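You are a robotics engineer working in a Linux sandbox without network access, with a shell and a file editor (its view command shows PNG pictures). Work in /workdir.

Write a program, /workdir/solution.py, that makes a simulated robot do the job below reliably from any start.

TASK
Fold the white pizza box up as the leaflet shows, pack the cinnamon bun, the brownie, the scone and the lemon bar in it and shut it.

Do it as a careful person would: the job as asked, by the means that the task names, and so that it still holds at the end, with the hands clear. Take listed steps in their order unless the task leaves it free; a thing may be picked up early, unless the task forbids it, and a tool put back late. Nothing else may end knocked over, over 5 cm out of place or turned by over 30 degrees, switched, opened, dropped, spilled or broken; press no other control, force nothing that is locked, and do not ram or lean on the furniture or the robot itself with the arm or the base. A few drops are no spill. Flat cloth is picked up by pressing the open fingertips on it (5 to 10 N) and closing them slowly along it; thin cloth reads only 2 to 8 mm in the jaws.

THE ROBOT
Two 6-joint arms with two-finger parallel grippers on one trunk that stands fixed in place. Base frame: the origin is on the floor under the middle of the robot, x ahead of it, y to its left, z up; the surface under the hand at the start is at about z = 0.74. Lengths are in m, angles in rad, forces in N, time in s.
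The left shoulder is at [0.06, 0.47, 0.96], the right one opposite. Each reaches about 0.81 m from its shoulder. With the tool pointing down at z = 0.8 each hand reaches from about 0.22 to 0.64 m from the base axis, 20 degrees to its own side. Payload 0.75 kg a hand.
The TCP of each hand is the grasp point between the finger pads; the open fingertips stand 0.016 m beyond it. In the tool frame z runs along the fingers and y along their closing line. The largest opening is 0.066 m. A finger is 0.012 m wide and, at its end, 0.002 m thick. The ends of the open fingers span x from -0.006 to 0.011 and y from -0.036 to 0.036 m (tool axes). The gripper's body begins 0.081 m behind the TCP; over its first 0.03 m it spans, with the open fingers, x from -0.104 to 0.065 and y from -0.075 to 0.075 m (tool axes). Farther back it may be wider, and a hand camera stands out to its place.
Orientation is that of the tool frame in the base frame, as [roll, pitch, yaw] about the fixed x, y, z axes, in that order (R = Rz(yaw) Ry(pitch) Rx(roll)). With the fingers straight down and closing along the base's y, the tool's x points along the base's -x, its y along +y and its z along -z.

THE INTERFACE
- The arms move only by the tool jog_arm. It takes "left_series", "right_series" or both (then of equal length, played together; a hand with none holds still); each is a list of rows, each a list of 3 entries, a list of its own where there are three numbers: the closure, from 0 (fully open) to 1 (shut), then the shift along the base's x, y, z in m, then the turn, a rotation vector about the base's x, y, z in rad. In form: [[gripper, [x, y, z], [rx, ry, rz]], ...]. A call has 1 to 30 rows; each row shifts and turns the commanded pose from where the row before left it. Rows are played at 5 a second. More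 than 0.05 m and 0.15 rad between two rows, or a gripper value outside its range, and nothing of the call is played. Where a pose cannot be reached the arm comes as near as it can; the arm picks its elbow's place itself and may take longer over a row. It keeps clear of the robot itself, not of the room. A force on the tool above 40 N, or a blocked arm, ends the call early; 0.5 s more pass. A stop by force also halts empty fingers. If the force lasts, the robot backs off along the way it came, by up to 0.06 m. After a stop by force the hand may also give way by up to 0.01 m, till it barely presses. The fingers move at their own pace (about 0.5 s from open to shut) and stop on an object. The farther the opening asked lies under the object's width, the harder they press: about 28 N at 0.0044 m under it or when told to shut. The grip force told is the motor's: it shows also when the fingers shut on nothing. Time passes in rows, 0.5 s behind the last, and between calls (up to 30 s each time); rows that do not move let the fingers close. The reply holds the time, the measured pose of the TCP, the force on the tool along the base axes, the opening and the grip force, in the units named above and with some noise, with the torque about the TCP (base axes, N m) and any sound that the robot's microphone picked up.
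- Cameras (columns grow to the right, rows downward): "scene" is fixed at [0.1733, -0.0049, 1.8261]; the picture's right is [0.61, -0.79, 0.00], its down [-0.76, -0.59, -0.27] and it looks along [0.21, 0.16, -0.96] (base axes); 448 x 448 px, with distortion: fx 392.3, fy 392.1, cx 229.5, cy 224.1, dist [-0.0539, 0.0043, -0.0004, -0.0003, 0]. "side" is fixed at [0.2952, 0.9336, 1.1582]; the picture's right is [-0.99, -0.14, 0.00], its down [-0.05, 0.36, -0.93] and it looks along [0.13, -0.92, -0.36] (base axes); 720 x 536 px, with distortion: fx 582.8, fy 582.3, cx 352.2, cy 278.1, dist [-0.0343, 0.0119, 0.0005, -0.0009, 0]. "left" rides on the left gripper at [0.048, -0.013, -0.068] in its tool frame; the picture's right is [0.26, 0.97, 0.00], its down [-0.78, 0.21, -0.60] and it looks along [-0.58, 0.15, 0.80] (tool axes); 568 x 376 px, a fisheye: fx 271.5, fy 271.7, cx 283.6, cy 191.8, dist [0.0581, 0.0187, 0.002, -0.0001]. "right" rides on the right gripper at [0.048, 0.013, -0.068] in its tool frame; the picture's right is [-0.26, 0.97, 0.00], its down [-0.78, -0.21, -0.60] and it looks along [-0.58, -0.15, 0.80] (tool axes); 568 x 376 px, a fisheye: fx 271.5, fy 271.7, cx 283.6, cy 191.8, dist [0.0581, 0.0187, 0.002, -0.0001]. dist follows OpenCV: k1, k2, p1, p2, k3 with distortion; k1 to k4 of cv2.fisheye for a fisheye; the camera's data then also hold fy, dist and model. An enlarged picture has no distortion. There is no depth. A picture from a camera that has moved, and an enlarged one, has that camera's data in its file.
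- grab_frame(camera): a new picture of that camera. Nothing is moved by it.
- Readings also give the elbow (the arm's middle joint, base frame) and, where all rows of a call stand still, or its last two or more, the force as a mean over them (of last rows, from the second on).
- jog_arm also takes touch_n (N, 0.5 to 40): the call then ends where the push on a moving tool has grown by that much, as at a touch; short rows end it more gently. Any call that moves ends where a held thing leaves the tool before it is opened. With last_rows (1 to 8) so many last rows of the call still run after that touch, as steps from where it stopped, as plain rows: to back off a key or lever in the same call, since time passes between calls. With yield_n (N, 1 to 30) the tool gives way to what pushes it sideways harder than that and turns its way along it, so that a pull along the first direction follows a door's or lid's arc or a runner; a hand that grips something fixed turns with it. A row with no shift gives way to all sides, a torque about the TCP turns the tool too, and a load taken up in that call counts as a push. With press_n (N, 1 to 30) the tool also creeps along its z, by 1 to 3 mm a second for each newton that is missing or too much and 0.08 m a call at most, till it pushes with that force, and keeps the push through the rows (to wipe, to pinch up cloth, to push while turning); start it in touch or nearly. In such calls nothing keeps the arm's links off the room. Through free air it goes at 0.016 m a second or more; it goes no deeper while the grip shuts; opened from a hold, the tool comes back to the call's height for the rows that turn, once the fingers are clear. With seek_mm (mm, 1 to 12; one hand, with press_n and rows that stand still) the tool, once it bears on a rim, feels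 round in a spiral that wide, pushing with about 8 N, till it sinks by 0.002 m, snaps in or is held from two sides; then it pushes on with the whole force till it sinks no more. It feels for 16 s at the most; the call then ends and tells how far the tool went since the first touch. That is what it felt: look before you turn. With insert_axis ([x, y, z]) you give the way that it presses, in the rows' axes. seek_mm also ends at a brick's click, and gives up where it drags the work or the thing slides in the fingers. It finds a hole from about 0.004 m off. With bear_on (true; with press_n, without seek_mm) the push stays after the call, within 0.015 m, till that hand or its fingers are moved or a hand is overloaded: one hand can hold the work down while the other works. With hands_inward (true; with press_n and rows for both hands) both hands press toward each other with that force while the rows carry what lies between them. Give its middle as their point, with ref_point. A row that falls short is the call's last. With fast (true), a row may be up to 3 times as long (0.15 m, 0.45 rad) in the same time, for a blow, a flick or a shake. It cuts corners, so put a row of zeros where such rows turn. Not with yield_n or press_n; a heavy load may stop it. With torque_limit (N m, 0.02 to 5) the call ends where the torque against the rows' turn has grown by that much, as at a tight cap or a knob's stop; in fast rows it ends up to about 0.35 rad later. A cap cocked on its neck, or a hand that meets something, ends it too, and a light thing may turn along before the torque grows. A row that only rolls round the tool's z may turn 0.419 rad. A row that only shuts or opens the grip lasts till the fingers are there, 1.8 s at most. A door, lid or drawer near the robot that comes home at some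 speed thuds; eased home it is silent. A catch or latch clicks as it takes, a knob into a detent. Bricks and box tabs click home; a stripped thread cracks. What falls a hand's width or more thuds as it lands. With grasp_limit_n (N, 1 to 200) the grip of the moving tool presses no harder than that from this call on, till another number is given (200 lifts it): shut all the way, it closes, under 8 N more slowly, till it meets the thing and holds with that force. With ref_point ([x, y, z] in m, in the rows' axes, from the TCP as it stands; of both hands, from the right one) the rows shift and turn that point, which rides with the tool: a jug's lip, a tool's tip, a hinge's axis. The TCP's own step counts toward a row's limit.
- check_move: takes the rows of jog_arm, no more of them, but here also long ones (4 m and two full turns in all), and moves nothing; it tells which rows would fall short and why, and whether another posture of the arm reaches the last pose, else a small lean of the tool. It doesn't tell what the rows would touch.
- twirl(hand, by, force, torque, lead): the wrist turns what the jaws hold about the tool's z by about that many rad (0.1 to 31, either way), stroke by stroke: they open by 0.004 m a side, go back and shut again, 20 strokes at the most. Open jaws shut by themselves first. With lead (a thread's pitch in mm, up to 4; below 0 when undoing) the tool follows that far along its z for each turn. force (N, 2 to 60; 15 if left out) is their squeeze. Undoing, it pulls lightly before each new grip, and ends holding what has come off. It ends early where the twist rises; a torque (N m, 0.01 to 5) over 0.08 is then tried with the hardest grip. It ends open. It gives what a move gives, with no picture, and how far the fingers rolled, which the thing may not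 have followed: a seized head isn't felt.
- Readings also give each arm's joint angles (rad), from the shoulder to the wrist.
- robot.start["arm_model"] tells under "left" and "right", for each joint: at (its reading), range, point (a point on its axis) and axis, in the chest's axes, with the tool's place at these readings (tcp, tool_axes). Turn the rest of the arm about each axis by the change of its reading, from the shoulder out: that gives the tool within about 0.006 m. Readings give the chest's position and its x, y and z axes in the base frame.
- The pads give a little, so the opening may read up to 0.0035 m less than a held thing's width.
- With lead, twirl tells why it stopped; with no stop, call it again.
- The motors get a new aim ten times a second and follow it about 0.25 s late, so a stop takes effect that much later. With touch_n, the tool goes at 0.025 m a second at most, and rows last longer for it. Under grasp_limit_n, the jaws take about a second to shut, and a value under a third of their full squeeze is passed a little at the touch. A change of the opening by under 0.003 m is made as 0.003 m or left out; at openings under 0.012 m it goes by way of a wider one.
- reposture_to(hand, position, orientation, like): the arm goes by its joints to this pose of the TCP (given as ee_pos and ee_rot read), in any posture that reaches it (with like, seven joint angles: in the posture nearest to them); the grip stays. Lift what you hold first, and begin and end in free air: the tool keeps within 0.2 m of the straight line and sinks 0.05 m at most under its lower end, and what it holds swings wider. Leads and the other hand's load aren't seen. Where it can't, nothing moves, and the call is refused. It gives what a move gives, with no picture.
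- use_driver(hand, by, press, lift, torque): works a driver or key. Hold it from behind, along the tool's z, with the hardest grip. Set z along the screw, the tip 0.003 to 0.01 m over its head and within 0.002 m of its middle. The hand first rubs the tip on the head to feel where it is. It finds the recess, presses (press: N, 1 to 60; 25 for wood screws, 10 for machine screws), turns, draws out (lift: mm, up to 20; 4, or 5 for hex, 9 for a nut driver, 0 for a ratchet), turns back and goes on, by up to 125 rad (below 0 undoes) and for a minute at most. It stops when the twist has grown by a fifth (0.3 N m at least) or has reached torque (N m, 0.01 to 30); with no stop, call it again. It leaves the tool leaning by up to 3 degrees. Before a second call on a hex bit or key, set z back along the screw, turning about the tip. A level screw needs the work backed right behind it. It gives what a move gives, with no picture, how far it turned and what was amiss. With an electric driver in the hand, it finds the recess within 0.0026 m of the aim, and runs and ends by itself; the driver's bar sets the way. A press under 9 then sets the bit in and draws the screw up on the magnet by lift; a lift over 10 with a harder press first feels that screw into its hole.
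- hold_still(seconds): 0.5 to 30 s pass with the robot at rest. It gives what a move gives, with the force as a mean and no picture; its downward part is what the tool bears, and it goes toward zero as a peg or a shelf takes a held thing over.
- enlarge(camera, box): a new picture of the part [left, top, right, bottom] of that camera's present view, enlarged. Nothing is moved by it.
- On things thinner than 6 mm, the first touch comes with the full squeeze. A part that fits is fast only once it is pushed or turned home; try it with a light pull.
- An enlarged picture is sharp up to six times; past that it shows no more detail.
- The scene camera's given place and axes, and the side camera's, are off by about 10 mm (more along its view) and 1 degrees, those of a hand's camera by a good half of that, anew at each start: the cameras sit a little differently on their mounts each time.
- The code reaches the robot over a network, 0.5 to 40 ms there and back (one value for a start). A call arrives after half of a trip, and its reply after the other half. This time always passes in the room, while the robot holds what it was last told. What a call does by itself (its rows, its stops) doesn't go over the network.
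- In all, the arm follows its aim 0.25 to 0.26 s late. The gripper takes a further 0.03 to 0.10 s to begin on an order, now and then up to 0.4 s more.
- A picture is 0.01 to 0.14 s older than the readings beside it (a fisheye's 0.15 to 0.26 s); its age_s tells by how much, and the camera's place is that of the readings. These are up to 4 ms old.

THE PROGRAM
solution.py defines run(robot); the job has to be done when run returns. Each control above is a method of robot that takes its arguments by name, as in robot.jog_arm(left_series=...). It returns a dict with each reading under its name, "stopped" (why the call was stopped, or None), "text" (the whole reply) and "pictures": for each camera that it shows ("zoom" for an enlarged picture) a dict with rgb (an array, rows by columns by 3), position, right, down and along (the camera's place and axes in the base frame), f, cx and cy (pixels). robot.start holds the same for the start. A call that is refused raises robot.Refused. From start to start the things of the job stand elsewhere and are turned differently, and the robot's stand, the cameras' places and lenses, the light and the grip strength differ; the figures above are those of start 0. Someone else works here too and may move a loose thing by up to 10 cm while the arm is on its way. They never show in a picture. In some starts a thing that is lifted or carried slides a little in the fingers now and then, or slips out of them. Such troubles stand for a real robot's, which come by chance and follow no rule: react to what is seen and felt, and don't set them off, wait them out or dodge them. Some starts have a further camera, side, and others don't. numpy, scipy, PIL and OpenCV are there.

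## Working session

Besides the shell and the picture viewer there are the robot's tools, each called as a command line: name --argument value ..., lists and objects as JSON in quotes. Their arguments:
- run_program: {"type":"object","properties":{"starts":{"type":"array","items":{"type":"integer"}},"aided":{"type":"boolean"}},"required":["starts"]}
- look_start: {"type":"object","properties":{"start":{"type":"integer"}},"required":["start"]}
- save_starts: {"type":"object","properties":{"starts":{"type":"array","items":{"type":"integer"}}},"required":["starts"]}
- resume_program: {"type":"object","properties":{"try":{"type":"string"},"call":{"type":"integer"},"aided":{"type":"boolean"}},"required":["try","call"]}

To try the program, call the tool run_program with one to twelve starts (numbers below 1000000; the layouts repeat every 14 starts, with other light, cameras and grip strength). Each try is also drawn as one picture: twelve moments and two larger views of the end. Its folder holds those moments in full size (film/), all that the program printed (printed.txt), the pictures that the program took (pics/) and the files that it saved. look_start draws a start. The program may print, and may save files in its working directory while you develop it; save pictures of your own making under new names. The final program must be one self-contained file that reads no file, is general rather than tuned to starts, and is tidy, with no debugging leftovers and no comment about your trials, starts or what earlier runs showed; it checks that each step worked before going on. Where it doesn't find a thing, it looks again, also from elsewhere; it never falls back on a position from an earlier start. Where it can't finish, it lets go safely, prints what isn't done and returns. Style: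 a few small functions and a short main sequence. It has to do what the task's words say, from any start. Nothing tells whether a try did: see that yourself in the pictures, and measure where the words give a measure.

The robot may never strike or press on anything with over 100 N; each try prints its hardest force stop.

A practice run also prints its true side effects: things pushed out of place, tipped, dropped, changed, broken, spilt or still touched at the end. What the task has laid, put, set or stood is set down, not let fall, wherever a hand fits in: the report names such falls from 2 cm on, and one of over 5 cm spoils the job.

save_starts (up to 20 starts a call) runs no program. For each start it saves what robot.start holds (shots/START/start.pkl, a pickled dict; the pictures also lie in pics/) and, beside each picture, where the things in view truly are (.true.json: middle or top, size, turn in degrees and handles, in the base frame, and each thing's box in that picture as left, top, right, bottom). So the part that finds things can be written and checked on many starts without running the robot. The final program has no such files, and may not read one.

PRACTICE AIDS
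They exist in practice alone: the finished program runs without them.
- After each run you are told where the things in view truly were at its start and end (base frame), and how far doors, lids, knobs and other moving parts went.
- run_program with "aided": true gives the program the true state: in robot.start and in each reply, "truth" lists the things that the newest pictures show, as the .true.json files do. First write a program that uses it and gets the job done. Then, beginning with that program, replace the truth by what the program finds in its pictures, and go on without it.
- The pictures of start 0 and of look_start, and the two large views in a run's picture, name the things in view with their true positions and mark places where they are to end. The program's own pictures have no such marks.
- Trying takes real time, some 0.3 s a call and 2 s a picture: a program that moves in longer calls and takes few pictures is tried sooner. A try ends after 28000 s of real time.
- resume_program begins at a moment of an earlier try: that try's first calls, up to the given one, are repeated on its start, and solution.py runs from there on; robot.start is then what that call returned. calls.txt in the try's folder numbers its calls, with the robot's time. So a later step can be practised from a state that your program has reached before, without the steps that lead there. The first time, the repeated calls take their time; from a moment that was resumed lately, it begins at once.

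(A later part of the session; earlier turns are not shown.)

```bash
cd /workdir && cat src/d_arms.py src/e_bot.py
```

```text
# ---------------------------------------------------------------- the arms

HANDS = ('left', 'right')
UPPER_ARM, FOREARM, HAND = np.hypot(59.55, 300), 300, 199.7
CROOK = np.arctan2(59.55, 300)
TOOL_ON_WRIST = turn(np.pi / 2 * Y)
JOINT_RANGE = np.array([[-3.05, -1.815, 0.42, -3.05, -1.83, -3.05], [3.05, 1.2217, 3.1, 3.05, 2.199, 3.05]])
JOINT_FRICTION = np.array([3, 14, 11, 4, 3, 7]) * 1e-3  # rad by which a joint trails
JOINT_STIFFNESS = np.array([80, 220, 200, 65, 100, 30]) * 1e3  # N mm per rad
JOINT_SAG = np.array([0, 2.7, 2.5, 15, 11, 0]) * 1e-6  # rad per N mm of the arm's own weight
FULL_OPENING = 66


@dataclass
class Aim:
    """Where a fingertip (-1 or 1, or 0 for midway between them) is to be, and the force that it is to exert."""
    point: np.ndarray
    axes: np.ndarray
    opening: float = 0
    finger: float = 0
    force: np.ndarray = field(default_factory=lambda: np.zeros(3))

    def lever(self):
        return self.axes @ [4, self.finger * self.opening / 2, 16]

    def tcp(self):
        return self.point - self.lever()

    def toward(self, other, share):
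        blend = {name: getattr(self, name) + share * (getattr(other, name) - getattr(self, name))
                 for name in ('point', 'opening', 'finger', 'force')}
        return Aim(axes=turn(share * turn_vector(other.axes @ self.axes.T)) @ self.axes, **blend)

    def moved(self, shift):
        return Aim(self.point + shift, self.axes, self.opening, self.finger)


def aim(box, point, axes, opening=0, finger=0, force=(0, 0, 0)):
    """An aim given in the box's frame. Its height is that of the fingertip's lowest corner."""
    corner = 5.5 * abs(axes[2, 0]) + 1.5 * abs(axes[2, 1])
    return Aim(box.world(point + corner * Z), box.axes() @ axes, opening, finger, yawed(box.pose[2]) @ force)


class Arm:
    """One arm's kinematics. `errors` are its joints' offsets, its shoulder's shift and turn, and its camera's."""

    def __init__(self, name, reply):
        self.name, self.side = name, 1 if name == 'left' else -1
        self.shoulder = np.array([60, 470 * self.side, 960.0])
        self.signs = np.array([-1, 1, 1, -1, 1, -1]) if name == 'left' else np.ones(6)
        self.errors, self.heading = np.zeros(18), np.zeros(6)
        self.read(reply)
        self.restart(self.joints, self.opening)

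    def read(self, reply):
        self.joints = np.delete(reply[self.name + '_joint angles'], 2) * self.signs
        self.opening = 1000 * reply[self.name + '_opening']
        self.load = np.r_[reply[self.name + '_contact_force'], 1000 * np.array(reply[self.name + '_torque'])]

    def restart(self, commanded, opening):
        """Go on from where the arm is, with these joint angles as the robot's last command."""
        self.commanded, self.wanted, self.sent = self.chain(commanded)[:2], self.joints, self.joints
        tcp, axes = self.tool(self.joints)
        self.aim = Aim(tcp + axes @ [4, 0, 16], axes, opening)

    def chain(self, joints):
        """The nominal TCP and tool axes, and a point on each joint's axis and its direction."""
        waist = turn(joints[0] * Z)
        elbow = self.shoulder + waist @ turn((joints[1] + CROOK) * Y) @ Z * UPPER_ARM
        forearm = waist @ turn((joints[1] + joints[2] - np.pi / 2) * Y)
        wrist = elbow + forearm[:, 0] * FOREARM
        bent = forearm @ turn(joints[3] * X) @ turn(joints[4] * Y)
        axes = bent @ turn(joints[5] * X) @ TOOL_ON_WRIST
        return (wrist + axes[:, 2] * HAND, axes, np.array([self.shoulder, self.shoulder, elbow, wrist, wrist, wrist]),
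                np.array([Z, waist[:, 1], waist[:, 1], forearm[:, 0], bent[:, 1], bent[:, 0]]))

    def tool(self, joints):
        """The true TCP and tool axes at these readings."""
        tcp, axes, *_ = self.chain(joints + self.errors[:6])
        lean = turn(self.errors[9:12])
        return self.shoulder + self.errors[6:9] + lean @ (tcp - self.shoulder), lean @ axes

    def camera(self, joints, eye, axes):
        """The true place and axes of the hand's camera, from those that are given at these readings."""
        (given_tcp, given, *_), (tcp, true) = self.chain(joints), self.tool(joints)
        return (tcp + true @ (given.T @ (eye - given_tcp) + self.errors[12:15]),
                true @ turn(self.errors[15:]) @ given.T @ axes)

    def solve(self, goal):
        """The joint readings that meet the aim, or None."""
        lean = turn(self.errors[9:12])
        axes = lean.T @ goal.axes
        wrist = lean.T @ (goal.tcp() - self.shoulder - self.errors[6:9]) - axes[:, 2] * HAND
        span = np.linalg.norm(wrist)
        if not 50 < span < UPPER_ARM + FOREARM:
            return None
        waist = np.arctan2(wrist[1], wrist[0])
        lift = np.arccos(wrist[2] / span) - np.arccos((UPPER_ARM ** 2 + span ** 2 - FOREARM ** 2) / (2 * UPPER_ARM * span)) - CROOK
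        elbow = np.arccos((span ** 2 - UPPER_ARM ** 2 - FOREARM ** 2) / (2 * UPPER_ARM * FOREARM)) + CROOK
        rest = (turn(waist * Z) @ turn((lift + elbow - np.pi / 2) * Y)).T @ axes @ TOOL_ON_WRIST.T
        joints = np.array([waist, lift, elbow, np.arctan2(rest[1, 0], -rest[2, 0]), np.arccos(np.clip(rest[0, 0], -1, 1)),
                           np.arctan2(rest[0, 1], rest[0, 2])]) - self.errors[:6]
        return joints if (joints > JOINT_RANGE[0]).all() and (joints < JOINT_RANGE[1]).all() else None

    def reaches(self, *goals):
        return all(self.solve(goal) is not None for goal in goals)

    def give(self, joints, force, torque):
        """How far the joints give way under a load at the TCP, and under the arm's own weight."""
        tcp, axes, points, lines = self.chain(joints)
        masses = [(points[1] + points[2]) / 2, (points[2] + points[3]) / 2, points[3] + axes @ [-20, 0, 100]]
        weight = sum(np.cross(lines, mass - points)[:, 2] * (np.arange(6) < borne) * newtons
                     for mass, borne, newtons in zip(masses, (2, 4, 6), (7.85, 8.83, 8.34)))
        return (np.cross(lines, tcp - points) @ force + lines @ torque) / JOINT_STIFFNESS, JOINT_SAG * weight

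    def command(self, joints, goal):
        """The pose to ask for, so that in spite of friction and sag the arm comes to these joint angles."""
        push, sag = self.give(joints, goal.force, np.cross(goal.lever(), goal.force))
        self.heading = np.clip(self.heading + (joints + push - self.sent) / 0.001, -1, 1)
        self.wanted, self.sent, self.aim = joints, joints + push, goal
        return self.chain(self.sent + sag + JOINT_FRICTION * self.heading)[:2]

    def command_after_stop(self):
        """A stop changes the robot's command to the one that keeps the arm where it is."""
        return self.joints + self.give(self.joints, np.zeros(3), np.zeros(3))[1]

    def lag(self):
        """Where the fingertip is, from where it should be."""
        tcp, axes = self.tool(self.joints)
        return tcp + replace(self.aim, axes=axes).lever() - self.aim.point

    def aside(self):
        return Aim(np.array([240, 450 * self.side, TABLE + 290]), leaning(6, 0), self.aim.opening)


class Arms:
    """Moves both arms through aims."""

    def __init__(self, robot):
        self.robot = robot
        self.arms = {hand: Arm(hand, robot.start) for hand in HANDS}
        self.left, self.right = self.arms.values()

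    def call(self, control, **arguments):
        reply = getattr(self.robot, control)(**arguments)
        if 'left_opening' in reply:
            for arm in self.arms.values():
                arm.read(reply)
        return reply

    def wait(self, seconds):
        self.call('hold_still', seconds=seconds)

    def joints_for(self, hand, goal):
        joints = self.arms[hand].solve(goal)
        if joints is None:
            raise Failed(f'the {hand} hand cannot reach {goal.point.round()}')
        return joints

    def reposture(self, hand, goal):
        """Go by the robot's own planning; afterwards its command is known exactly."""
        arm, joints = self.arms[hand], self.joints_for(hand, goal)
        tcp, axes, *_ = arm.chain(joints)
        self.call('reposture_to', hand=hand, position=(tcp / 1000).tolist(), like=np.insert(joints * arm.signs, 2, 0).tolist(),
                  orientation=Rotation.from_matrix(axes).as_euler('xyz').tolist())
        arm.restart(joints, arm.aim.opening)

    def rows_to(self, poses):
        """The rows that take each hand's command to its next pose."""
        moves = {hand: (tcp - self.arms[hand].commanded[0], turn_vector(axes @ self.arms[hand].commanded[1].T))
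                 for hand, (tcp, axes, _) in poses.items()}
        count = 1 + int(max(max(np.linalg.norm(shift) / 49, np.linalg.norm(spin) / 0.147) for shift, spin in moves.values()))
        row = {}
        for hand, (shift, spin) in moves.items():
            *self.arms[hand].commanded, opening = poses[hand]
            row[hand + '_series'] = [float(np.clip(1 - opening / FULL_OPENING, 0, 1)),
                                     (shift / count / 1000).tolist(), (spin / count).tolist()]
        return [row] * count

    def play(self, steps, grip=None, carrying=False):
        """Send the steps. Card that leaves the fingers only interrupts them; any other stop is a failure."""
        poses = [{hand: (*self.arms[hand].command(joints, goal), goal.opening) for hand, (joints, goal) in step.items()}
                 for step in steps]
        while poses:
            rows, done = [], []
            while len(set(done)) < len(poses) and len(rows) < 26:
                rows += self.rows_to(poses[len(set(done))])
                done += [len(set(done))] * (len(rows) - len(done))
            series = {key: [row[key] for row in rows] for key in rows[0]}
            reply = self.call('jog_arm', **series, **({'grasp_limit_n': grip} if grip else {}))
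            if not reply['stopped']:
                poses = poses[done[-1] + 1:]
                continue
            idle = {hand: (*arm.commanded, arm.aim.opening) for hand, arm in self.arms.items()}
            row = re.search(r'row (\d+)', reply['text'])
            self.wait(1)
            for arm in self.arms.values():
                arm.commanded = arm.chain(arm.command_after_stop())[:2]
            if carrying or 'left the tool' not in reply['stopped'] or not row:
                for arm in self.arms.values():
                    arm.restart(arm.command_after_stop(), arm.aim.opening)
                raise Failed(reply['stopped'])
            poses = [{**idle, **pose} for pose in poses[done[min(int(row[1]), len(done)) - 1]:]]

    def go(self, speed=100, spin=0.7, grip=None, carrying=False, **ways):
        """Move the named hands together, straight from aim to aim, at up to these mm/s and rad/s."""
        ways = {hand: way if isinstance(way, list) else [way] for hand, way in ways.items()}
        steps, starts = [], {hand: self.arms[hand].aim for hand in ways}
        for k in range(max(map(len, ways.values()))):
            ends = {hand: way[min(k, len(way) - 1)] for hand, way in ways.items()}
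            count = int(np.ceil(max(max(5 * np.linalg.norm(end.tcp() - start.tcp()) / speed,
                                        5 * np.linalg.norm(turn_vector(end.axes @ start.axes.T)) / spin,
                                        abs(end.opening - start.opening) / 22, np.linalg.norm(end.force - start.force) / 5, 0.5)
                                    for start, end in zip(starts.values(), ends.values()))))
            for share in np.arange(1, count + 1) / count:
                goals = {hand: starts[hand].toward(end, share) for hand, end in ends.items()}
                steps.append({hand: (self.joints_for(hand, goal), goal) for hand, goal in goals.items()})
            starts = ends
        self.play(steps, grip, carrying)

    def swing(self, **goals):
        """Move the named hands through free air, evenly in each joint."""
        ways = {hand: (self.arms[hand].wanted, self.joints_for(hand, goal)) for hand, goal in goals.items()}
        count = 2 + int(max(max(np.abs(end - start).max() / 0.12,
                                np.linalg.norm(goals[hand].tcp() - self.arms[hand].aim.tcp()) / 40)
                            for hand, (start, end) in ways.items()))
        self.play([{hand: (start + share * (end - start), goals[hand]) for hand, (start, end) in ways.items()}
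                   for share in np.arange(1, count + 1) / count])

    def rise(self, *hands, height=80):
        """Stop pushing and go straight up to at least this height over the table."""
        now = {hand: self.arms[hand].aim for hand in hands}
        self.go(150, **{hand: [at.moved(0), at.moved(max(0, TABLE + height - at.point[2]) * Z)] for hand, at in now.items()})

    def step_aside(self, *hands):
        self.swing(**{hand: self.arms[hand].aside() for hand in hands})
        for hand in hands:
            self.reposture(hand, self.arms[hand].aside())


# ---------------------------------------------------------------- finding things and calibrating

SHOTS = {  # fingertips in the blank's frame, lean towards X and Y, direction of the closing line
    'left': [((60, 150, 100), 10, -15, -60), ((50, 260, 120), 15, -10, -30), ((0, 320, 140), 0, 0, 0),
             ((0, 190, 100), 0, -10, 0), ((-20, 120, 90), -10, -30, 0), ((-60, 250, 110), -10, -10, 35),
             ((-70, 140, 100), 12, 0, 90), ((-60, 130, 110), 0, -27, 90), ((-30, 110, 110), 0, -20, 140),
             ((0, 80, 100), 0, -40, 180)],
    'right': [((70, -20, 100), -7, 10, 0), ((0, 40, 110), 0, 15, 0), ((-70, -20, 100), 7, 0, 0),
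              ((0, -150, 100), 0, 15, 0), ((20, -200, 110), 30, 0, -20), ((0, -150, 120), 0, 45, 0),
              ((-50, -40, 120), 0, 40, 90), ((-70, -220, 110), 0, 15, 90), ((-20, -230, 110), -25, 0, 130),
              ((0, -260, 110), 0, 0, 170)]}


class Bot(Arms):
    """The arms, the scene camera and what is known of the box and of what stands around it."""

    def __init__(self, robot):
        super().__init__(robot)
        self.scene = View(robot.start['pictures']['scene'])
        self.box = Box([400, -50, 0])
        self.board = np.array([400, 150])
        self.obstacles = None

    def aim(self, *arguments, **more):
        return aim(self.box, *arguments, **more)

    def scene_view(self, centre=None, size=0):
        """A picture of the scene camera: all of it, or enlarged to about this size around a point."""
        if centre is None:
            picture = self.call('grab_frame', camera='scene')['pictures']['scene']
        else:
            limits = np.array(self.scene.rgb.shape[1::-1])
            half = np.minimum(size / 2 * self.scene.lens['f'] / np.linalg.norm(centre - self.scene.eye), limits / 2)
            middle = np.clip(self.scene.project(centre), half, limits - half)
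            frame = np.r_[middle - half, middle + half].astype(int).tolist()
            picture = self.call('enlarge', camera='scene', box=frame)['pictures']['zoom']
        view = View(picture)
        view.eye, view.axes = self.scene.eye, self.scene.axes
        return view

    def hand_view(self, hand):
        """A picture of a hand's camera, with its corrected place, and the place that was given."""
        self.wait(0.5)
        view, arm = View(self.call('grab_frame', camera=hand)['pictures'][hand]), self.arms[hand]
        given = arm.joints, view.eye, view.axes
        view.eye, view.axes = arm.camera(*given)
        return view, given

    def look(self, ranges={}, slack=20, **expected):
        """Measure the box anew, and the creases that have a range given. Tells how far it had moved."""
        before = self.box = self.box.altered(**expected)
        corners = before.world([before.on('flap', [0, -329, 0]), before.on('inner', [0, 190, 0]), [0, 90, 0], [0, -90, 0]])
        middle, size = (corners.min(0) + corners.max(0)) / 2, np.linalg.norm(np.ptp(corners, axis=0)) / 2 + 170
        for search in (False, True):
            if search:
                self.box = search_box(self.scene_view(), before, 180, before.pose[2] + np.arange(-60, 61, 5))
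            view = self.scene_view(middle + [*(self.box.pose - before.pose)[:2], 0], size + 110)
            plan = Plan(view, self.box.world([0, before.local(middle)[1], 0]), size, 1.2)
            self.box = fit_box(plan, self.box, ranges, slack)
            if plan.mismatch(self.box) < 0.25:
                return np.linalg.norm((self.box.pose - before.pose) * (1, 1, 2))
        self.box = before
        raise Failed('the box does not look as it should')

    def confirm(self, ranges={}):
        """A last look, with the hands about to touch the box."""
        if self.look(ranges) > 20:
            raise Failed('the box has been moved')

    def angle(self, crease):
        return self.box.angle[crease]


def find_blank(bot):
    """Clear the view, find the flat blank and correct the scene camera's height and tilt by it."""
    for hand, arm in bot.arms.items():
        bot.reposture(hand, arm.aside())
    bot.box = search_box(bot.scene_view(), Box([400, -50, 0]), 300, range(-180, 180, 5))
    middle = bot.box.world([0, -70, 0])
    view = bot.scene_view(middle, 620)
    bot.box = fit_box(Plan(view, middle, 310, 1.5), bot.box, {})
    if not view.align(bot.box, (6, 3, 2)):
        return False
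    bot.scene.eye, bot.scene.axes = view.eye, view.axes
    return True


def place_camera(view, box):
    """Correct a hand camera's place by the flat blank: roughly by its area, then by its border."""
    seen = fit_box(Plan(view, box.world([0, -70, 0]), 380, 4), box, {}, 70)
    spin = yawed(box.pose[2] - seen.pose[2])
    view.eye, view.axes = box.world([0, 0, 0]) + spin @ (view.eye - seen.world([0, 0, 0])), spin @ view.axes
    return view.align(box, (50, 25, 12, 6, 3, 2))


def fit_arms(bot, shots):
    """Fit the arms' errors, and the scene camera's place along the table, to the hand cameras' pictures."""
    spread = np.r_[25, 25, 0.02, np.tile(np.repeat([0.1, 0.1, 10, 0.02, 8, 0.015], 3), 2)]
    origin = bot.box.world([0, 0, 0])

    def misfit(scaled):
        values = scaled * spread
        bot.left.errors, bot.right.errors = values[3:].reshape(2, -1)
        spin, rows = turn(values[2] * Z), [scaled]
        for arm, given, view in shots:
            eye, axes = arm.camera(*given)
            twist = turn_vector(spin @ view.axes @ axes.T)
            shift = origin + spin @ (view.eye - origin) + [*values[:2], 0] - eye
            rows += [shift + np.cross(twist, 90 * axes[:, 2]), 100 * twist]
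        return np.concatenate(rows)

    best = np.zeros(len(spread))
    for _ in range(5):
        best = least_squares(misfit, best, loss='soft_l1', max_nfev=15).x
        residuals = np.linalg.norm(misfit(best)[len(spread):].reshape(-1, 6), axis=1)
        if residuals.max() < 1.5:
            break
        del shots[residuals.argmax()]
    x, y, spin = (best * spread)[:3]
    bot.scene.eye = origin + turn(spin * Z) @ (bot.scene.eye - origin) + [x, y, 0]
    bot.scene.axes = turn(spin * Z) @ bot.scene.axes
    bot.box.pose += [x, y, np.degrees(spin)]
    return residuals.max()


def calibrate(bot):
    """Look at the flat blank from many poses of each hand, to learn where the fingertips truly are."""
    bot.step_aside(*HANDS)
    bot.look()
    shots = []
    for hand, arm in bot.arms.items():
        for point, lean_x, lean_y, closing in SHOTS[hand]:
            goal = bot.aim(point, leaning(lean_x, lean_y, yawed(closing) @ X), FULL_OPENING)
            if arm.reaches(goal):
                bot.swing(**{hand: goal})
                view, given = bot.hand_view(hand)
                if place_camera(view, bot.box):
                    shots.append((arm, given, view))
        bot.step_aside(hand)
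        if sum(shot[0] is arm for shot in shots) < 5:
            return False
    return bot.look() < 2.5 and fit_arms(bot, shots) < 1.5


def find_pastries(bot):
    """Each pastry's score, foot and yaw, from a picture of where the board was seen, or else of the whole table."""
    for centre, half in ((bot.board, 190), (None, 190)):
        if centre is None:
            centre = find_pastry(bot.scene_view(), PASTRIES[2], [450, 50], 500, BOARD, 2.5)[1][:2]
        view = bot.scene_view(np.r_[centre, TABLE], 2 * half + 60)
        found = {pastry.name: find_pastry(view, pastry, centre, half, BOARD) for pastry in PASTRIES}
        if min(score for score, *_ in found.values()) > 0.55:
            break
    return found


def survey(bot):
    """Map how far each spot of the table is from the things that stand on it."""
    bot.step_aside(*HANDS)
    bot.look()
    plan = Plan(bot.scene_view(), [450, 0, TABLE], 700, 4)
    feet = np.array([foot for score, foot, _ in find_pastries(bot).values() if score > 0.55])
    if len(feet) < len(PASTRIES):
        return False
    bot.board = feet[:, :2].mean(0)
    taken = ((plan.card > 0.3) | (plan.take(plan.view.warmth) < -0.9)) & (plan.points[..., 0] > 250)
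    taken &= cv2.dilate(plan.draw(bot.box), np.ones((7, 7), 'u1')) == 0
    taken = cv2.morphologyEx(taken.astype('u1'), cv2.MORPH_OPEN, np.ones((5, 5), 'u1'))
    middle, size, angle = cv2.minAreaRect(plan.project(feet).astype('f4'))
    cv2.fillConvexPoly(taken, cv2.boxPoints((middle, tuple(np.add(size, 80 / plan.step)), angle)).round().astype('i4'), 1)
    room = cv2.distanceTransform(1 - taken, cv2.DIST_L2, 5) - cv2.distanceTransform(taken, cv2.DIST_L2, 5)
    bot.obstacles = plan, room * plan.step
    return True


def free_place(bot, best, outline):
    """The pose nearest to the one that suits the arms best, at which this outline keeps clear of other things."""
    plan, room = bot.obstacles
    starts, runs, _ = edges_of(np.array(outline, float))
    points = (starts + np.linspace(0, 1, 12)[:, None, None] * runs).reshape(-1, 2)
    offsets = np.mgrid[-30:31:5, -70:71:5, -15:16:3].reshape(3, -1).T
    x, y, yaw = (offsets + best).T[..., None]
    spots = np.stack([x + points[:, 0] * cos(yaw) - points[:, 1] * sin(yaw),
                      y + points[:, 0] * sin(yaw) + points[:, 1] * cos(yaw)], -1)
    overlap = np.maximum(0, -sample(room, (spots - plan.corner[:2]) / plan.step).min(1))
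    return best + offsets[np.argmin(np.sum((offsets / (15, 35, 8)) ** 2, 1) + (overlap / 4) ** 2)]
```

```bash
cd /workdir && cat src/f_steps.py src/g_end.py
```

```text
# ---------------------------------------------------------------- moving the box

OPEN_PLACE = np.array([403, -132, 0.0]), [(-150, 140), (-85, 200), (85, 200), (160, 140), (190, -100), (130, -275), (65, -345), (-130, -345)]
FRONT_PLACE = np.array([400, -75, 0.0]), [(-130, 150), (-80, 225), (50, 225), (85, 195), (130, 150), (150, -275), (75, -380), (-130, -380)]
LID_PLACE = np.array([397, -70, -5.0]), [(-90, 110), (90, 110), (150, -275), (75, -380), (-130, -380)]
PACKING_PLACE = np.array([390, 20, 0.0]), [(-90, 125), (90, 125), (100, -300), (-100, -300)]


def is_at(bot, goal, tolerance):
    return np.linalg.norm((bot.box.pose - goal) * (1, 1, 2)) < tolerance


def boxes_towards(box, goal):
    return [box.altered(box.pose + share * (goal - box.pose)) for share in np.linspace(0, 1, 6)]


def on_floor(box, height=CARD, force=(0, 0, 0)):
    """The right fingertips on the middle of the tray's floor."""
    return aim(box, (0, -16, height), leaning(0, 15), 46, force=force)


def slide(bot, goal):
    """Press on the card and push it over the table. The press also shows how high the fingertips truly are."""
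    def presses(box, *how):
        both = {'left': aim(box, (0, 160, how[0]), leaning(0, -25), 50, force=how[1]), 'right': on_floor(box, *how)}
        return {hand: both[hand] for hand in hands}

    hands, free, down = HANDS, np.zeros(3), -10 * Z
    if not bot.left.reaches(*[presses(bot.box, height, free)['left'] for height in (-10, 100)]):
        hands = ('right',)
    bot.swing(**presses(bot.box, 90, free))
    bot.confirm()
    bot.go(**presses(bot.box, 15, free))
    for _ in range(5):
        bot.go(60, **presses(bot.box, CARD, down))
        errors = [bot.arms[hand].lag()[2] for hand in hands]
        for hand, error in zip(hands, errors):
            bot.arms[hand].errors[8] -= error
        if np.abs(errors).max() < 1:
            break
    pull = np.r_[(goal - bot.box.pose)[:2], 0]
    pull = 5 * pull / max(np.linalg.norm(pull), 10)
    way = [presses(box, CARD, down + pull @ box.axes()) for box in boxes_towards(bot.box, goal)]
    bot.box = bot.box.altered(goal)
    bot.go(60, **{hand: [step[hand] for step in way + [presses(bot.box, CARD, down)]] for hand in hands})
    bot.rise(*hands, height=90)
    bot.look(slack=30)


def slide_to(bot, place, tolerance=15):
    goal = free_place(bot, *place)
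    for _ in range(4):
        if is_at(bot, goal, tolerance):
            return True
        slide(bot, goal)
    return False


# ---------------------------------------------------------------- the tray

def about_hinge(angle, radius, inward=0, onward=0):
    """How far out and up a point on a raised panel lies, and a force towards its hinge and onward round it."""
    return ((radius * cos(angle) + CARD / 2 * sin(angle), radius * sin(angle)),
            (-inward * cos(angle) - onward * sin(angle), onward * cos(angle) - inward * sin(angle)))


def beside(box, side, opening, at, axes, force=(0, 0)):
    """The outer fingertip so far out from a side wall's hinge and so far up."""
    return aim(box, (side * (76.6 + at[0]), -10 - 10 * side, at[1]), axes, opening, side, (side * force[0], 0, force[1]))


def holding_floor(box, side, height, force=(0, 0, 0)):
    """The left fingertips on the floor, clear of the side wall that is being folded."""
    return aim(box, (22, 45, height) if side == NEAR else (-17, 30, height), leaning(0, -40), 47 - 3 * side, force=force)


def start_near_side(bot):
    """Push a finger pad against the flat wall's edge and lift it by friction, till a crease stays."""
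    def tip(at, force=(0, 0)):
        return beside(bot.box, NEAR, FULL_OPENING, at, leaning(7, 0), force)

    def hold(height, force=(0, 0, 0)):
        return holding_floor(bot.box, NEAR, height, force)

    bot.swing(left=hold(80), right=tip((60, 80)))
    for _ in range(3):
        bot.confirm()
        bot.go(70, left=[hold(CARD + 3), hold(CARD, -19 * Z)], right=[tip((57, 12)), tip((57, 6))])
        bot.go(70, right=tip((56, 0), (0, -1)))
        for down in (2, 0, -2):
            bot.go(30, left=hold(CARD, (-5, 0, -19)), right=tip((51, 0), (-12, -down)))
            if bot.right.lag()[0] > -4:
                break
        bot.go(25, right=[tip((51, 0), (-12, 0))] + [tip(*about_hinge(angle, 50, 12, 5)) for angle in (6, 14, 22, 28, 36)])
        slipped = np.linalg.norm(bot.right.lag()) > 14
        bot.go(60, left=hold(CARD, -19 * Z), right=[tip(at) for at in ((46, 28), (62, 26))])
        if not slipped:
            return


def start_far_side(bot):
    """Hold the flat wall down and tilt the blank up by the near wall, till a crease stays."""
    def hold(height, force=(0, 0, 0)):
        return bot.aim((106, -15, height), leaning(0, 12, Y), 40, force=force)

    def wall(tilt, opening, height=26, lift=0):
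        rotation = turn(np.radians(tilt) * Y)
        point = 76.6 * X + rotation @ [-153.2 - height * cos(bot.angle('near side')), 46, height]
        return bot.aim(point, rotation @ leaning(0, -46), opening, force=lift * Z)

    bot.swing(left=wall(0, 40, 80), right=hold(80))
    bot.confirm()
    bot.go(120, left=wall(0, 40), right=[hold(10), hold(CARD, -14 * Z)])
    bot.go(grip=12, left=[wall(0, 0)] * 3)
    bot.go(70, left=[wall(tilt, 0, lift=2) for tilt in (8, 16, 24, 34)])
    bot.wait(4)
    bot.go(70, left=[wall(24, 0), wall(15, 0)])
    bot.rise('right')
    bot.go(60, left=[wall(8, 0), wall(1, 0)] + [wall(1, 36)] * 2 + [wall(0, 36, 80)])
    bot.swing(left=holding_floor(bot.box, FAR, 80), right=beside(bot.box, FAR, 50, (62, 80), leaning(-7, 12)))


def fold_side(bot, side):
    """The left hand holds the floor. A right fingertip gets under the side wall and lays it well over."""
    name = named('side', side)

    def tip(opening, at, force=(0, 0)):
        return beside(bot.box, side, opening, at, leaning(5, 10) if side == NEAR else leaning(-7, 12), force)

    def hold(height, force=(0, 0, 0)):
        return holding_floor(bot.box, side, height, force)

    slide_to(bot, OPEN_PLACE, 25)
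    if bot.angle(name) > 30:
        bot.swing(left=hold(80), right=tip(50, (62, 80)))
    else:
        (start_near_side if side == NEAR else start_far_side)(bot)
        bot.box.angle[name] = 13
    bot.look()
    bot.go(80, left=[hold(CARD + 3), hold(CARD, -19 * Z)], right=[tip(50, (62, 12)), tip(50, (60, 2))])
    under = [tip(50, (48, 2), (-7, 0)), tip(50, (42, 12), (-8, 1)), tip(45, (34, 22), (-8, 1)), tip(40, (23, 30), (-8, 1))]
    over = ((75, 35), (90, 30), (105, 30), (120, 30), (135, 25), (155 + 3 * side, 20))
    bot.go(40, left=hold(CARD, (3 * side, 0, -19)),
           right=under + [tip(opening, *about_hinge(angle, 38, 0, 6)) for angle, opening in over])
    bot.wait(7)
    back = ((130, 38, 25), (110, 38, 25), (90, 40, 45), (75, 42, 50))
    bot.go(80, left=hold(CARD, -15 * Z),
           right=[tip(opening, *about_hinge(angle, radius)) for angle, radius, opening in back] + [tip(50, (12, 70))])
    bot.rise(*HANDS)
    bot.step_aside(*HANDS)
    ears = {named('ear', side, end): (-45, 5) for end in (FRONT, BACK)}
    bot.look({name: (0, 110), **ears}, 30, **{name: 88})
    return bot.angle(name) > 72


def fold_ear(bot, side, end):
    """One hand holds the floor. The other pushes the ear in and then pinches it towards its side wall."""
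    name, wall = named('ear', side, end), named('side', side)
    hand, holder = HANDS if end == FRONT else HANDS[::-1]

    def hold(height, force=(0, 0, 0)):
        return on_floor(bot.box, height, force) if end == FRONT else bot.aim((0, 40, height), leaning(0, -40), 55, force=force)

    def tip(inward, along, height, opening, finger, force=(0, 0)):
        point = side * (76.6 - inward), end * (78.2 + along), height
        return bot.aim(point, axes, opening, finger * side, (-side * force[0], end * force[1], 0))

    def go(speed, *way):
        bot.go(speed, **{hand: list(way)})

    slide_to(bot, FRONT_PLACE if end == FRONT else OPEN_PLACE, 25)
    axes = leaning(-3 * side, -28 if end == FRONT else 8)
    bot.swing(**{holder: hold(80), hand: tip(-37, 45, 80, 55, 1)})
    bot.confirm()
    bot.go(**{holder: [hold(12), hold(CARD, -18 * Z)]})
    if bot.angle(name) < 45:
        go(80, tip(-37, 45, 20, 55, 1), tip(-24, 45, 9, 40, 1))
        axes = leaning(0, -30) if end == FRONT else axes
        go(40, *[tip(46 * sin(a) - 2, 46 * cos(a) + 7 * sin(a), 9, 25, 1, (3 * cos(a), -3 * sin(a))) for a in range(0, 101, 20)])
        bot.wait(4)
        axes = leaning(0, -28 if end == FRONT else 5)
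        go(100, tip(46, 25, 12, 25, 1), tip(40, 40, 68, 25, 1))
    axes = leaning(0, -28 if end == FRONT else 5)
    go(100, tip(38, 58, 68, 64, -1), tip(38, 50, 16, 64, -1))
    axes = leaning(0, -30) if end == FRONT else axes
    go(50, tip(40, 20, 16, 64, -1), tip(40, 0, 16, 64, -1, (0, -3)), tip(38, -18, 16, 58, -1, (0, -3)),
       tip(33, -30, 16, 45, -1, (0, -2)), tip(22, -36, 16, 23, -1))
    bot.wait(6)
    go(80, tip(38, -20, 16, 60, -1), tip(40, 10, 20, 62, -1), tip(40, 20, 68, 62, -1))
    bot.rise(*HANDS)
    bot.step_aside(*HANDS)
    bot.look({name: (-45, 120), wall: (60, 110)}, **{name: 88})
    return bot.angle(name) > 80


def raise_front(bot):
    """Crease the front hinge by tilting the tray up, then get a fingertip under the front and stand it up."""
    def hold(height, force=(0, 0, 0)):
        return bot.aim((0, 112, height), leaning(0, -32), 50, force=force)

    def wall(tilt, opening, height=26, lift=0):
        point = (-76.6 - height * cos(bot.angle('near side')), 81.6 - 106 * cos(tilt) + height * sin(tilt),
                 106 * sin(tilt) + height * cos(tilt))
        return bot.aim(point, leaning(6, 12 - tilt / 3), opening, force=lift * Z)

    def tip(at, force=(0, 0), opening=55):
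        return bot.aim((-20, 81.6 + at[0], at[1]), leaning(0, -25, Y), opening, 1, (0, *force))

    slide_to(bot, FRONT_PLACE, 25)
    if bot.angle('front') < 8:
        bot.swing(left=hold(80), right=wall(0, 40, 80))
        bot.confirm()
        bot.go(150, left=[hold(10), hold(CARD, -14 * Z)], right=wall(0, 40))
        bot.go(grip=12, right=[wall(0, 0)] * 2)
        bot.go(60, right=[wall(tilt, 0, lift=2) for tilt in (8, 16, 24, 34)])
        bot.wait(4)
        bot.go(60, right=[wall(24, 0), wall(15, 0)])
        bot.rise('left')
        bot.go(60, right=[wall(8, 0), wall(1, 0), wall(1, 30), wall(0, 30, 75)])
        bot.look({'front': (0, 30)}, front=13)
    bot.swing(left=tip((124, 80)), right=on_floor(bot.box, 75))
    bot.go(150, left=[tip((124, 10)), tip((118, 3))], right=[on_floor(bot.box, 10), on_floor(bot.box, CARD, -18 * Z)])
    up = ((15, 92), (30, 92), (45, 90), (60, 86), (75, 78), (92, 68))
    bot.go(50, left=[tip((94, 4), (-2, 0))] + [tip(*about_hinge(angle, radius, 0, 3)) for angle, radius in up])
    bot.wait(5)
    bot.go(80, left=[tip(*about_hinge(*at)) for at in ((70, 85), (50, 100), (42, 125))] + [tip((118, 130), opening=20)])
    bot.look({'front': (0, 80)}, front=49)
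    return bot.angle('front') > 35


def roll_front(bot):
    """Roll the wall's top and the inner wall over the ears, squeeze them together and push the tabs home."""
    def tip(y, z, lean, opening, force=(0, 0)):
        return bot.aim((-20, y, z), leaning(8, -lean, Y), opening, -1, (0, *force))

    bot.go(150, right=[on_floor(bot.box, CARD, -18 * Z)])
    bot.go(left=[tip(175, 120, 27, 50), tip(165, 62, 27, 50)])
    bot.go(50, left=[tip(150, 62, 27, 50), tip(120, 80, 27, 50, (-1, 0)), tip(84, 92, 27, 50, (-2, 0)), tip(62, 88, 25, 55, (-2, -2)),
                     tip(46, 78, 24, 58, (-1, -4)), tip(36, 66, 22, 60, (0, -5))])
    bot.wait(5)
    for step in (tip(54, 77, 25, 50, (1, -3)), tip(54, 60, 25, 44, (0, -5)), tip(53, 45, 15, 37, (1, -7))):
        bot.go(30, left=step)
        bot.wait(1)
    bot.go(80, right=[on_floor(bot.box)] + [bot.aim((0, y, z), leaning(0, lean), 46) for y, z, lean in ((-18, 25, 27), (-30, 62, 30), (-90, 100, 20))])
    bot.go(30, left=tip(58, 34, 8, 28, (1, -6)))
    bot.look(front=88, rim=90, inner=55)
    for lean in (-7, -10, -13):
        bot.go(30, left=tip(59, 12, lean, 28, (0, -3)))
        bot.go(30, grip=200, left=[tip(66, 10, lean, 10), tip(74, 10, lean, 0)])
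        bot.wait(2)
        if bot.left.opening < 11:
            break
    bot.go(30, grip=9, left=[tip(78, 10, 0, 0)] * 2)
    bot.wait(2)
    bot.go(15, left=tip(78, 8, 0, 0, (0, -15)))
    bot.wait(2)
    thickness = bot.left.opening
    bot.go(60, left=[tip(78, 12, 0, 0)] + [tip(55, 12, 0, 46)] * 4 + [tip(55, 80, 5, 46)])
    bot.step_aside(*HANDS)
    bot.look({name: (75, 100) for name in ('near side', 'far side')}, front=89, rim=80, inner=99, **{'near side': 89, 'far side': 89})
    return 6 < thickness < 11


# ---------------------------------------------------------------- the lid

def on_front(box, opening=0, height=18, force=(0, 0, 0)):
    """The left fingertips on both faces of the finished front wall."""
    return aim(box, (-10, 78.5, height), leaning(12, 0, Y), opening, force=force)


def hold_front(bot):
    if bot.left.aim.opening > 0:
        bot.swing(left=on_front(bot.box, 36, 80))
        bot.confirm()
        bot.go(150, left=on_front(bot.box, 36))
        bot.go(grip=200, left=[on_front(bot.box)] * 3)
        if not 6 < bot.left.opening < 12:
            raise Failed('the front wall is not in the fingers')


def tipping(bot, *angles):
    """The left hand's way that tips the tray over its front edge through these angles."""
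    way = [on_front(bot.box.altered(tip=angle), force=-6 * Z) for angle in angles]
    bot.box.tip = angles[-1]
    return way


def drag_to(bot, place, tolerance=15):
    """Move the box by its front wall."""
    hold_front(bot)
    goal = free_place(bot, *place)
    if not is_at(bot, goal, tolerance):
        bot.go(left=tipping(bot, 0) + [on_front(box, 0, 19) for box in boxes_towards(bot.box, goal)])
        bot.box = bot.box.altered(goal)
        bot.go(left=tipping(bot, 0))
        bot.look()


def astride(box, panel, point, along, opening, flip=1):
    """Fingertips on both faces of a panel at this point of the blank, pointing along the blank."""
    rotation, shift = box.frames()[panel]
    return Aim(box.world(rotation @ [*point, CARD / 2] + shift), box.axes() @ rotation @ tool_axes([*along, 0], flip * Z), opening)


def raise_back(bot):
    """Tip the tray to lift the lid off the table, get under the lid and swing it upright."""
    def tip(angle, radius=205, lean=45):
        return aim(bot.box.altered(tip=0), (0, -81.6 - radius * cos(angle), radius * sin(angle)), leaning(0, lean, Y))

    drag_to(bot, LID_PLACE, 20)
    bot.go(left=tipping(bot, 8, 16))
    bot.swing(right=tip(28, 300, 25))
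    bot.go(grip=200, right=[tip(20, 290, 25), tip(6, 275), tip(6, 225), tip(7)])
    bot.go(left=tipping(bot, 8, 0), right=[tip(14), tip(20)])
    bot.go(120, right=[tip(angle, lean=45 - angle / 6) for angle in (30, 40, 55, 70, 85, 96)])
    bot.wait(6)
    bot.go(120, right=[tip(angle, lean=45 - angle / 6) for angle in (80, 65, 50, 35, 25)] + [tip(25, 280, 25), tip(40, 320, 15)])
    bot.step_aside('right')
    bot.look({'back': (0, 70)}, back=37)
    return bot.angle('back') > 24


def slant_lid(bot, slope):
    """Hold the tray tipped so that the lid slants up at an angle at which the right hand can take its edges."""
    drag_to(bot, LID_PLACE, 20)
    bot.go(left=tipping(bot, np.clip(slope - bot.angle('back'), 5, 25)))
    bot.look({'back': (0, 70)})


def twist_wing(bot, side):
    """Take the wing by its faces and turn it in."""
    name = named('wing', side)

    def at(angle, opening, off=0):
        point = side * (90 + off * sin(30)), -243 - off * cos(30)
        return astride(bot.box.altered(**{name: angle}), name, point, (-side * sin(30), cos(30)), opening, -1)

    slant_lid(bot, 44 if side == FAR else 55)
    bot.swing(right=at(25, 62, 65).moved(20 * Z))
    bot.go(right=[at(25, 62, 65), at(20, 62)])
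    bot.go(grip=200, right=[at(20, 0)] * 3)
    bot.go(right=[at(angle, 0) for angle in (40, 55, 70, 85, 100, 112)])
    bot.wait(4)
    bot.go(right=[at(angle, 0) for angle in (95, 80, 62)] + [at(62, 30), at(62, 30, 80)])
    bot.step_aside('right')
    bot.look({name: (0, 100), 'back': (0, 70)}, **{name: 58})
    return bot.angle(name) > 42


def twist_flap(bot):
    """Take the flap by its faces and turn it in, while the lid comes down flat on the table."""
    def at(opening, y=-296, **angles):
        return astride(bot.box.altered(**angles), 'flap', (0, y), (0, 1), opening)

    slant_lid(bot, 46)
    bot.swing(right=at(60, -385, flap=15).moved(30 * Z))
    bot.go(right=[at(60, -360, flap=15), at(60, flap=15)])
    bot.go(grip=200, right=[at(0, flap=15)] * 3)
    for tip, back, flap in ((0.6, 0.8, 40), (0.3, 0.6, 65), (0, 0.3, 85), (0, -0.03, 100)):
        bot.go(left=tipping(bot, tip * bot.box.tip), right=at(0, back=back * bot.angle('back'), flap=flap))
    bot.wait(5)
    bot.go(right=[at(0, back=0, flap=85), at(50, back=0, flap=85), at(50, back=0, flap=85).moved(70 * Z)])
    bot.step_aside('right')
    bot.look({'flap': (0, 100), 'back': (0, 20)}, back=1, flap=55)
    return bot.angle('flap') > 40


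def crease_wing(bot, side):
    """With the lid flat on the table, lay the wing over and press it, so that it stays upright."""
    name, radius = named('wing', side), 28

    def at(out, height, lean, opening, finger=0, inward=0, down=0):
        return bot.aim((side * (72.2 + out), -212, height), leaning(side * lean, 0, -X), opening, -side * finger, (-side * inward, 0, -down))

    def held(angle, *force):
        return at(radius * cos(angle), CARD / 2 + radius * sin(angle), angle - 90, 0, 0, *force)

    def pressed(angle, lean, opening, *force):
        out, height = about_hinge(angle, radius)[0]
        return at(out, height + CARD / 2 * (1 - cos(angle)), lean, opening, 1, *force)

    drag_to(bot, (LID_PLACE[0] + (8, 0, 3), LID_PLACE[1]), 12)
    bot.swing(right=at(12, 95, 0, 60))
    bot.confirm()
    raised = 130 * sin(bot.angle('back')) * Z
    bot.go(right=at(12, 26, 0, 60).moved(raised))
    bot.go(grip=200, right=[at(4, 28, 0, 25).moved(raised)] + [held(90).moved(raised)] * 4)
    bot.go(right=[held(90, 0, 2), held(103, 0, 4), held(116, 0, 6), held(131, 0, 8), held(131, 2, 9)])
    bot.look(back=0, **{name: 131})
    bot.go(30, 0.4, right=[pressed(133, 36, 12, 2, 9), pressed(136, 24, 18, 2, 9), pressed(140, 10, 26, 2, 9)])
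    bot.look(**{name: 138})
    bot.go(30, right=[pressed(148, 4, 30, 2, 9), pressed(157, 0, 30, 2, 9)])
    bot.wait(6)
    bot.go(60, right=[pressed(135, 0, 32), pressed(105, 0, 35), at(15, 32, 0, 45, 1), at(18, 85, 0, 45, 1)])
    bot.step_aside('right')
    bot.look({name: (30, 115), 'back': (0, 20)}, **{name: 90})
    return bot.angle(name) > 83


def behind_lid(box, sweep, along=128, off=0, push=0):
    """The shut right fingers on the lid's outside. The back wall takes the sweep's first 90 degrees, the lid the rest."""
    slope = sweep + box.tip
    lean = np.interp(slope, (30, 90, 180), (55, 45, 12))
    depth = CARD / 2 + off + 25 * np.tan(np.radians(max(0, 113 - lean - slope)))
    point = box.altered(back=min(sweep, 90), lid=max(0, sweep - 90)).on('lid', [0, -132.4 - along, -depth])
    return Aim(box.world(point), box.axes() @ leaning(0, lean + box.tip, Y), force=-push * Z)


def stand_lid(bot):
    """Swing the lid up again, and bring the box to where it is packed."""
    def at(*how):
        return behind_lid(bot.box, *how)

    hold_front(bot)
    bot.swing(right=at(0, 250, -110))
    bot.go(left=tipping(bot, 6, 12), right=at(0, 235, -20))
    bot.go(right=[at(0, 215, 8), at(0, 128, 8)])
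    for tip, sweep in ((8, 10), (4, 20), (0, 30)):
        bot.go(left=tipping(bot, tip), right=at(sweep))
    bot.go(120, right=[at(sweep) for sweep in (45, 60, 75, 90, 100, 112)])
    bot.wait(3)
    bot.go(120, right=[at(sweep) for sweep in (90, 75, 60, 45)] + [at(45, 128, 35), at(45, 200, 35)])
    bot.step_aside('right')
    bot.look({'back': (0, 70)}, back=38, lid=5)
    drag_to(bot, PACKING_PLACE)
    bot.go(left=[on_front(bot.box, 30), on_front(bot.box, 30, 80)])
    bot.step_aside('left')
    return bot.angle('back') > 20


# ---------------------------------------------------------------- packing and shutting

def locate(bot, pastry, *areas):
    """The pastry's foot and yaw, from the first of these areas (centre, half width) in which it shows."""
    bot.look({'back': (0, 70)})
    packed = [bot.box.world([*other.spot, 20]) for other in PASTRIES[:PASTRIES.index(pastry)]]
    for centre, half in areas:
        view = bot.scene_view(np.r_[centre[:2], TABLE], 2 * half + 120)
        score, foot, _ = find_pastry(view, pastry, centre, half, BOARD, taken=packed)
        if score > pastry.sure:
            on_board = np.linalg.norm(foot[:2] - bot.board) < 105
            return find_pastry(view, pastry, foot, 20, BOARD if on_board else CARD, 1, packed)[1:]
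    raise Failed(f'the {pastry.name} is not to be seen')


def grip_axes(bot, pastry, foot, yaw):
    """The hand's axes over the pastry and, for the same hold on it, in the box's frame over its spot."""
    closings = bot.box.pose[2] + (wrap(yaw + 90 - bot.box.pose[2], pastry.period) if pastry.period else 0)
    for lean in (15, 22, 28, 34):
        axes = yawed(closings) @ leaning(0, -lean)
        if bot.left.reaches(*[Aim(foot + height * Z, axes) for height in (5, 80)]):
            return axes, leaning(0, -lean)
    raise Failed(f'the {pastry.name} is out of reach')


def pack(bot, pastry):
    """Carry the pastry to its spot with a light grip, and set it down there."""
    def pick(height, opening=0):
        return Aim(foot + height * Z, axes, opening)

    def put(height, opening=0):
        return bot.aim((*pastry.spot, CARD + height), axes_in_box, opening)

    def carry(speed, *way):
        if abs(bot.left.opening + 5 - pastry.width) > 10:
            raise Failed(f'the {pastry.name} is not in the fingers')
        bot.go(speed, carrying=True, left=list(way))

    foot, yaw = locate(bot, pastry, (bot.board, 110), (bot.box.pose, 50), ((bot.box.pose[:2] + bot.board) / 2, 330))
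    axes, axes_in_box = grip_axes(bot, pastry, foot, yaw)
    bot.swing(left=pick(80, FULL_OPENING))
    score, foot, yaw = find_pastry(bot.hand_view('left')[0], pastry, foot, 25, foot[2] - TABLE, 1)
    if score < 0.5:
        raise Failed(f'the {pastry.name} is not under the hand')
    axes, axes_in_box = grip_axes(bot, pastry, foot, yaw)
    bot.go(left=[pick(height, FULL_OPENING) for height in (45, 30, 9)])
    bot.go(grip=4, left=[pick(9)] * 8)
    carry(150, pick(72), put(82))
    if bot.look() > 6:
        carry(150, put(82))
    carry(100, put(30))
    carry(40, put(11))
    bot.go(left=[put(11, pastry.width + 7)] * 3 + [put(82, pastry.width + 7)])
    bot.step_aside('left')
    foot, _ = locate(bot, pastry, (bot.box.pose, 50))
    return np.abs(bot.box.local(foot)[:2] - pastry.spot).max() < 15


def shut(bot):
    """Swing the lid down, tuck its flap in behind the front wall and press it home."""
    def lid(sweep, push=0, along=75, off=0):
        return behind_lid(bot.box, sweep, along, off, push)

    def rim(y, z, lean, force=(0, 0)):
        return bot.aim((0, y, z), leaning(0, -lean, -X), 50, force=(0, *force))

    def edge(flap, push=0, off=0):
        _, y, z = bot.box.altered(flap=flap).on('flap', [0, -325.8, 0])
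        return rim(y + 5 + off, z + np.interp(flap, (15, 50), (2, -13)), 18, (-push, 0))

    start, flap = bot.angle('back') + 0.7 * bot.angle('lid'), min(bot.angle('flap'), 60)
    bot.swing(left=rim(75, 90, 45), right=lid(start, 0, 200, 35))
    bot.confirm()
    bot.go(grip=200, left=[rim(75, 57, 45), rim(75, 53, 45, (0, -6))], right=lid(start, 0, 128, 25))
    up = [lid(sweep, 0, 128) for sweep in np.linspace(start, max(start, 85), 4)]
    bot.go(120, right=up + [lid(95, 0, 100), lid(103, 1, 80), lid(110, 1), lid(120, 2)])
    bot.go(40, right=[lid(sweep, 2.5) for sweep in (128, 136, 144, 150)])
    bot.go(left=[rim(78, 60, 45), rim(120, 65, 40), rim(122, 88, 18)])
    bot.go(40, right=lid(157, 2.5))
    bot.look(back=90, lid=67, flap=flap)
    bot.go(60, left=[edge(flap, 0, 14), edge(flap), edge((flap + 70) / 2)])
    bot.go(30, left=[edge(70, 1), edge(85, 3), edge(100, 4.5)], right=[lid(157, push) for push in (3, 3.5, 4)])
    bot.wait(1)
    bot.look(flap=98)
    bot.go(25, left=rim(73, 54, 20, (-4.5, 0)), right=lid(159, 4))
    bot.wait(1)
    bot.go(15, left=rim(74, 54, 24, (-4.5, 0)), right=[lid(164, 8), lid(170, 10)])
    bot.wait(1)
    bot.go(60, left=[rim(95, 62, 26), rim(92, 100, 35)], right=lid(170, 5))
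    bot.look(lid=83, flap=85)
    bot.go(60, left=[rim(60, 95, 40), rim(60, 70, 40, (0, -2)), rim(60, 53, 40, (0, -7))], right=[lid(170, 5)] * 2 + [lid(177, 2)])
    bot.wait(5)
    bot.go(right=[bot.right.aim.moved(0), bot.right.aim.moved([0, -40, 80])])
    bot.wait(3)
    bot.go(left=[rim(60, 62, 40), rim(110, 120, 32)])
    bot.step_aside(*HANDS)
    bot.look({'lid': (45, 100), 'back': (40, 93), 'flap': (0, 90)}, 30, back=87, lid=93)
    return bot.angle('lid') + bot.angle('back') > 168


# ---------------------------------------------------------------- the job

def let_go(bot):
    """Set the tray down, open the fingers a little, draw the hands back and clear the view."""
    if bot.box.tip:
        bot.go(left=tipping(bot, 0))
    for hand in HANDS[::-1]:
        arm = bot.arms[hand]
        loose = replace(arm.aim.moved(0), opening=max(arm.aim.opening, min(arm.opening + 14, FULL_OPENING)))
        back = loose.moved(-60 * loose.axes[:, 2])
        way = [loose, back, back.moved(max(0, TABLE + 130 - back.point[2]) * Z)]
        bot.go(**{hand: [arm.aim] + [goal for goal in way if arm.reaches(goal)]})
        bot.step_aside(hand)


def place_blank(bot):
    """Slide the blank to where both hands reach it best, and feel the table's height there."""
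    if not survey(bot):
        return False
    slide(bot, free_place(bot, *OPEN_PLACE))
    return slide_to(bot, OPEN_PLACE, 20)


JOB = [('find the blank', find_blank), ('slide the blank into reach', place_blank), ('calibrate the arms', calibrate),
       ('place the blank', place_blank),
       *[(f'fold the {named("side", side)} wall', fold_side, side) for side in (NEAR, FAR)],
       *[(f'fold the {named("ear", side, end)}', fold_ear, side, end) for end in (BACK, FRONT) for side in (FAR, NEAR)],
       ('raise the front wall', raise_front), ('roll the front wall over', roll_front), ('raise the back wall', raise_back),
       *[(f'turn the {named("wing", side)} in', twist_wing, side) for side in (FAR, NEAR)], ('turn the flap in', twist_flap),
       *[(f'crease the {named("wing", side)}', crease_wing, side) for side in (FAR, NEAR)], ('stand the lid up', stand_lid),
       *[(f'pack the {pastry.name}', pack, pastry) for pastry in PASTRIES], ('shut the lid', shut)]


def succeeds(bot, what, step, *arguments):
    for _ in range(3):
        try:
            if step(bot, *arguments):
                return True
            print(f'Could not {what} yet.')
        except (Failed, bot.robot.Refused) as trouble:
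            print(f'Could not {what}: {trouble}.')
            let_go(bot)
    return False


def run(robot):
    bot = Bot(robot)
    for done, job in enumerate(JOB):
        if not succeeds(bot, *job):
            let_go(bot)
            print('Not done:', '; '.join(what for what, *_ in JOB[done:]))
            return
    print('The box is folded, packed and shut.')
```

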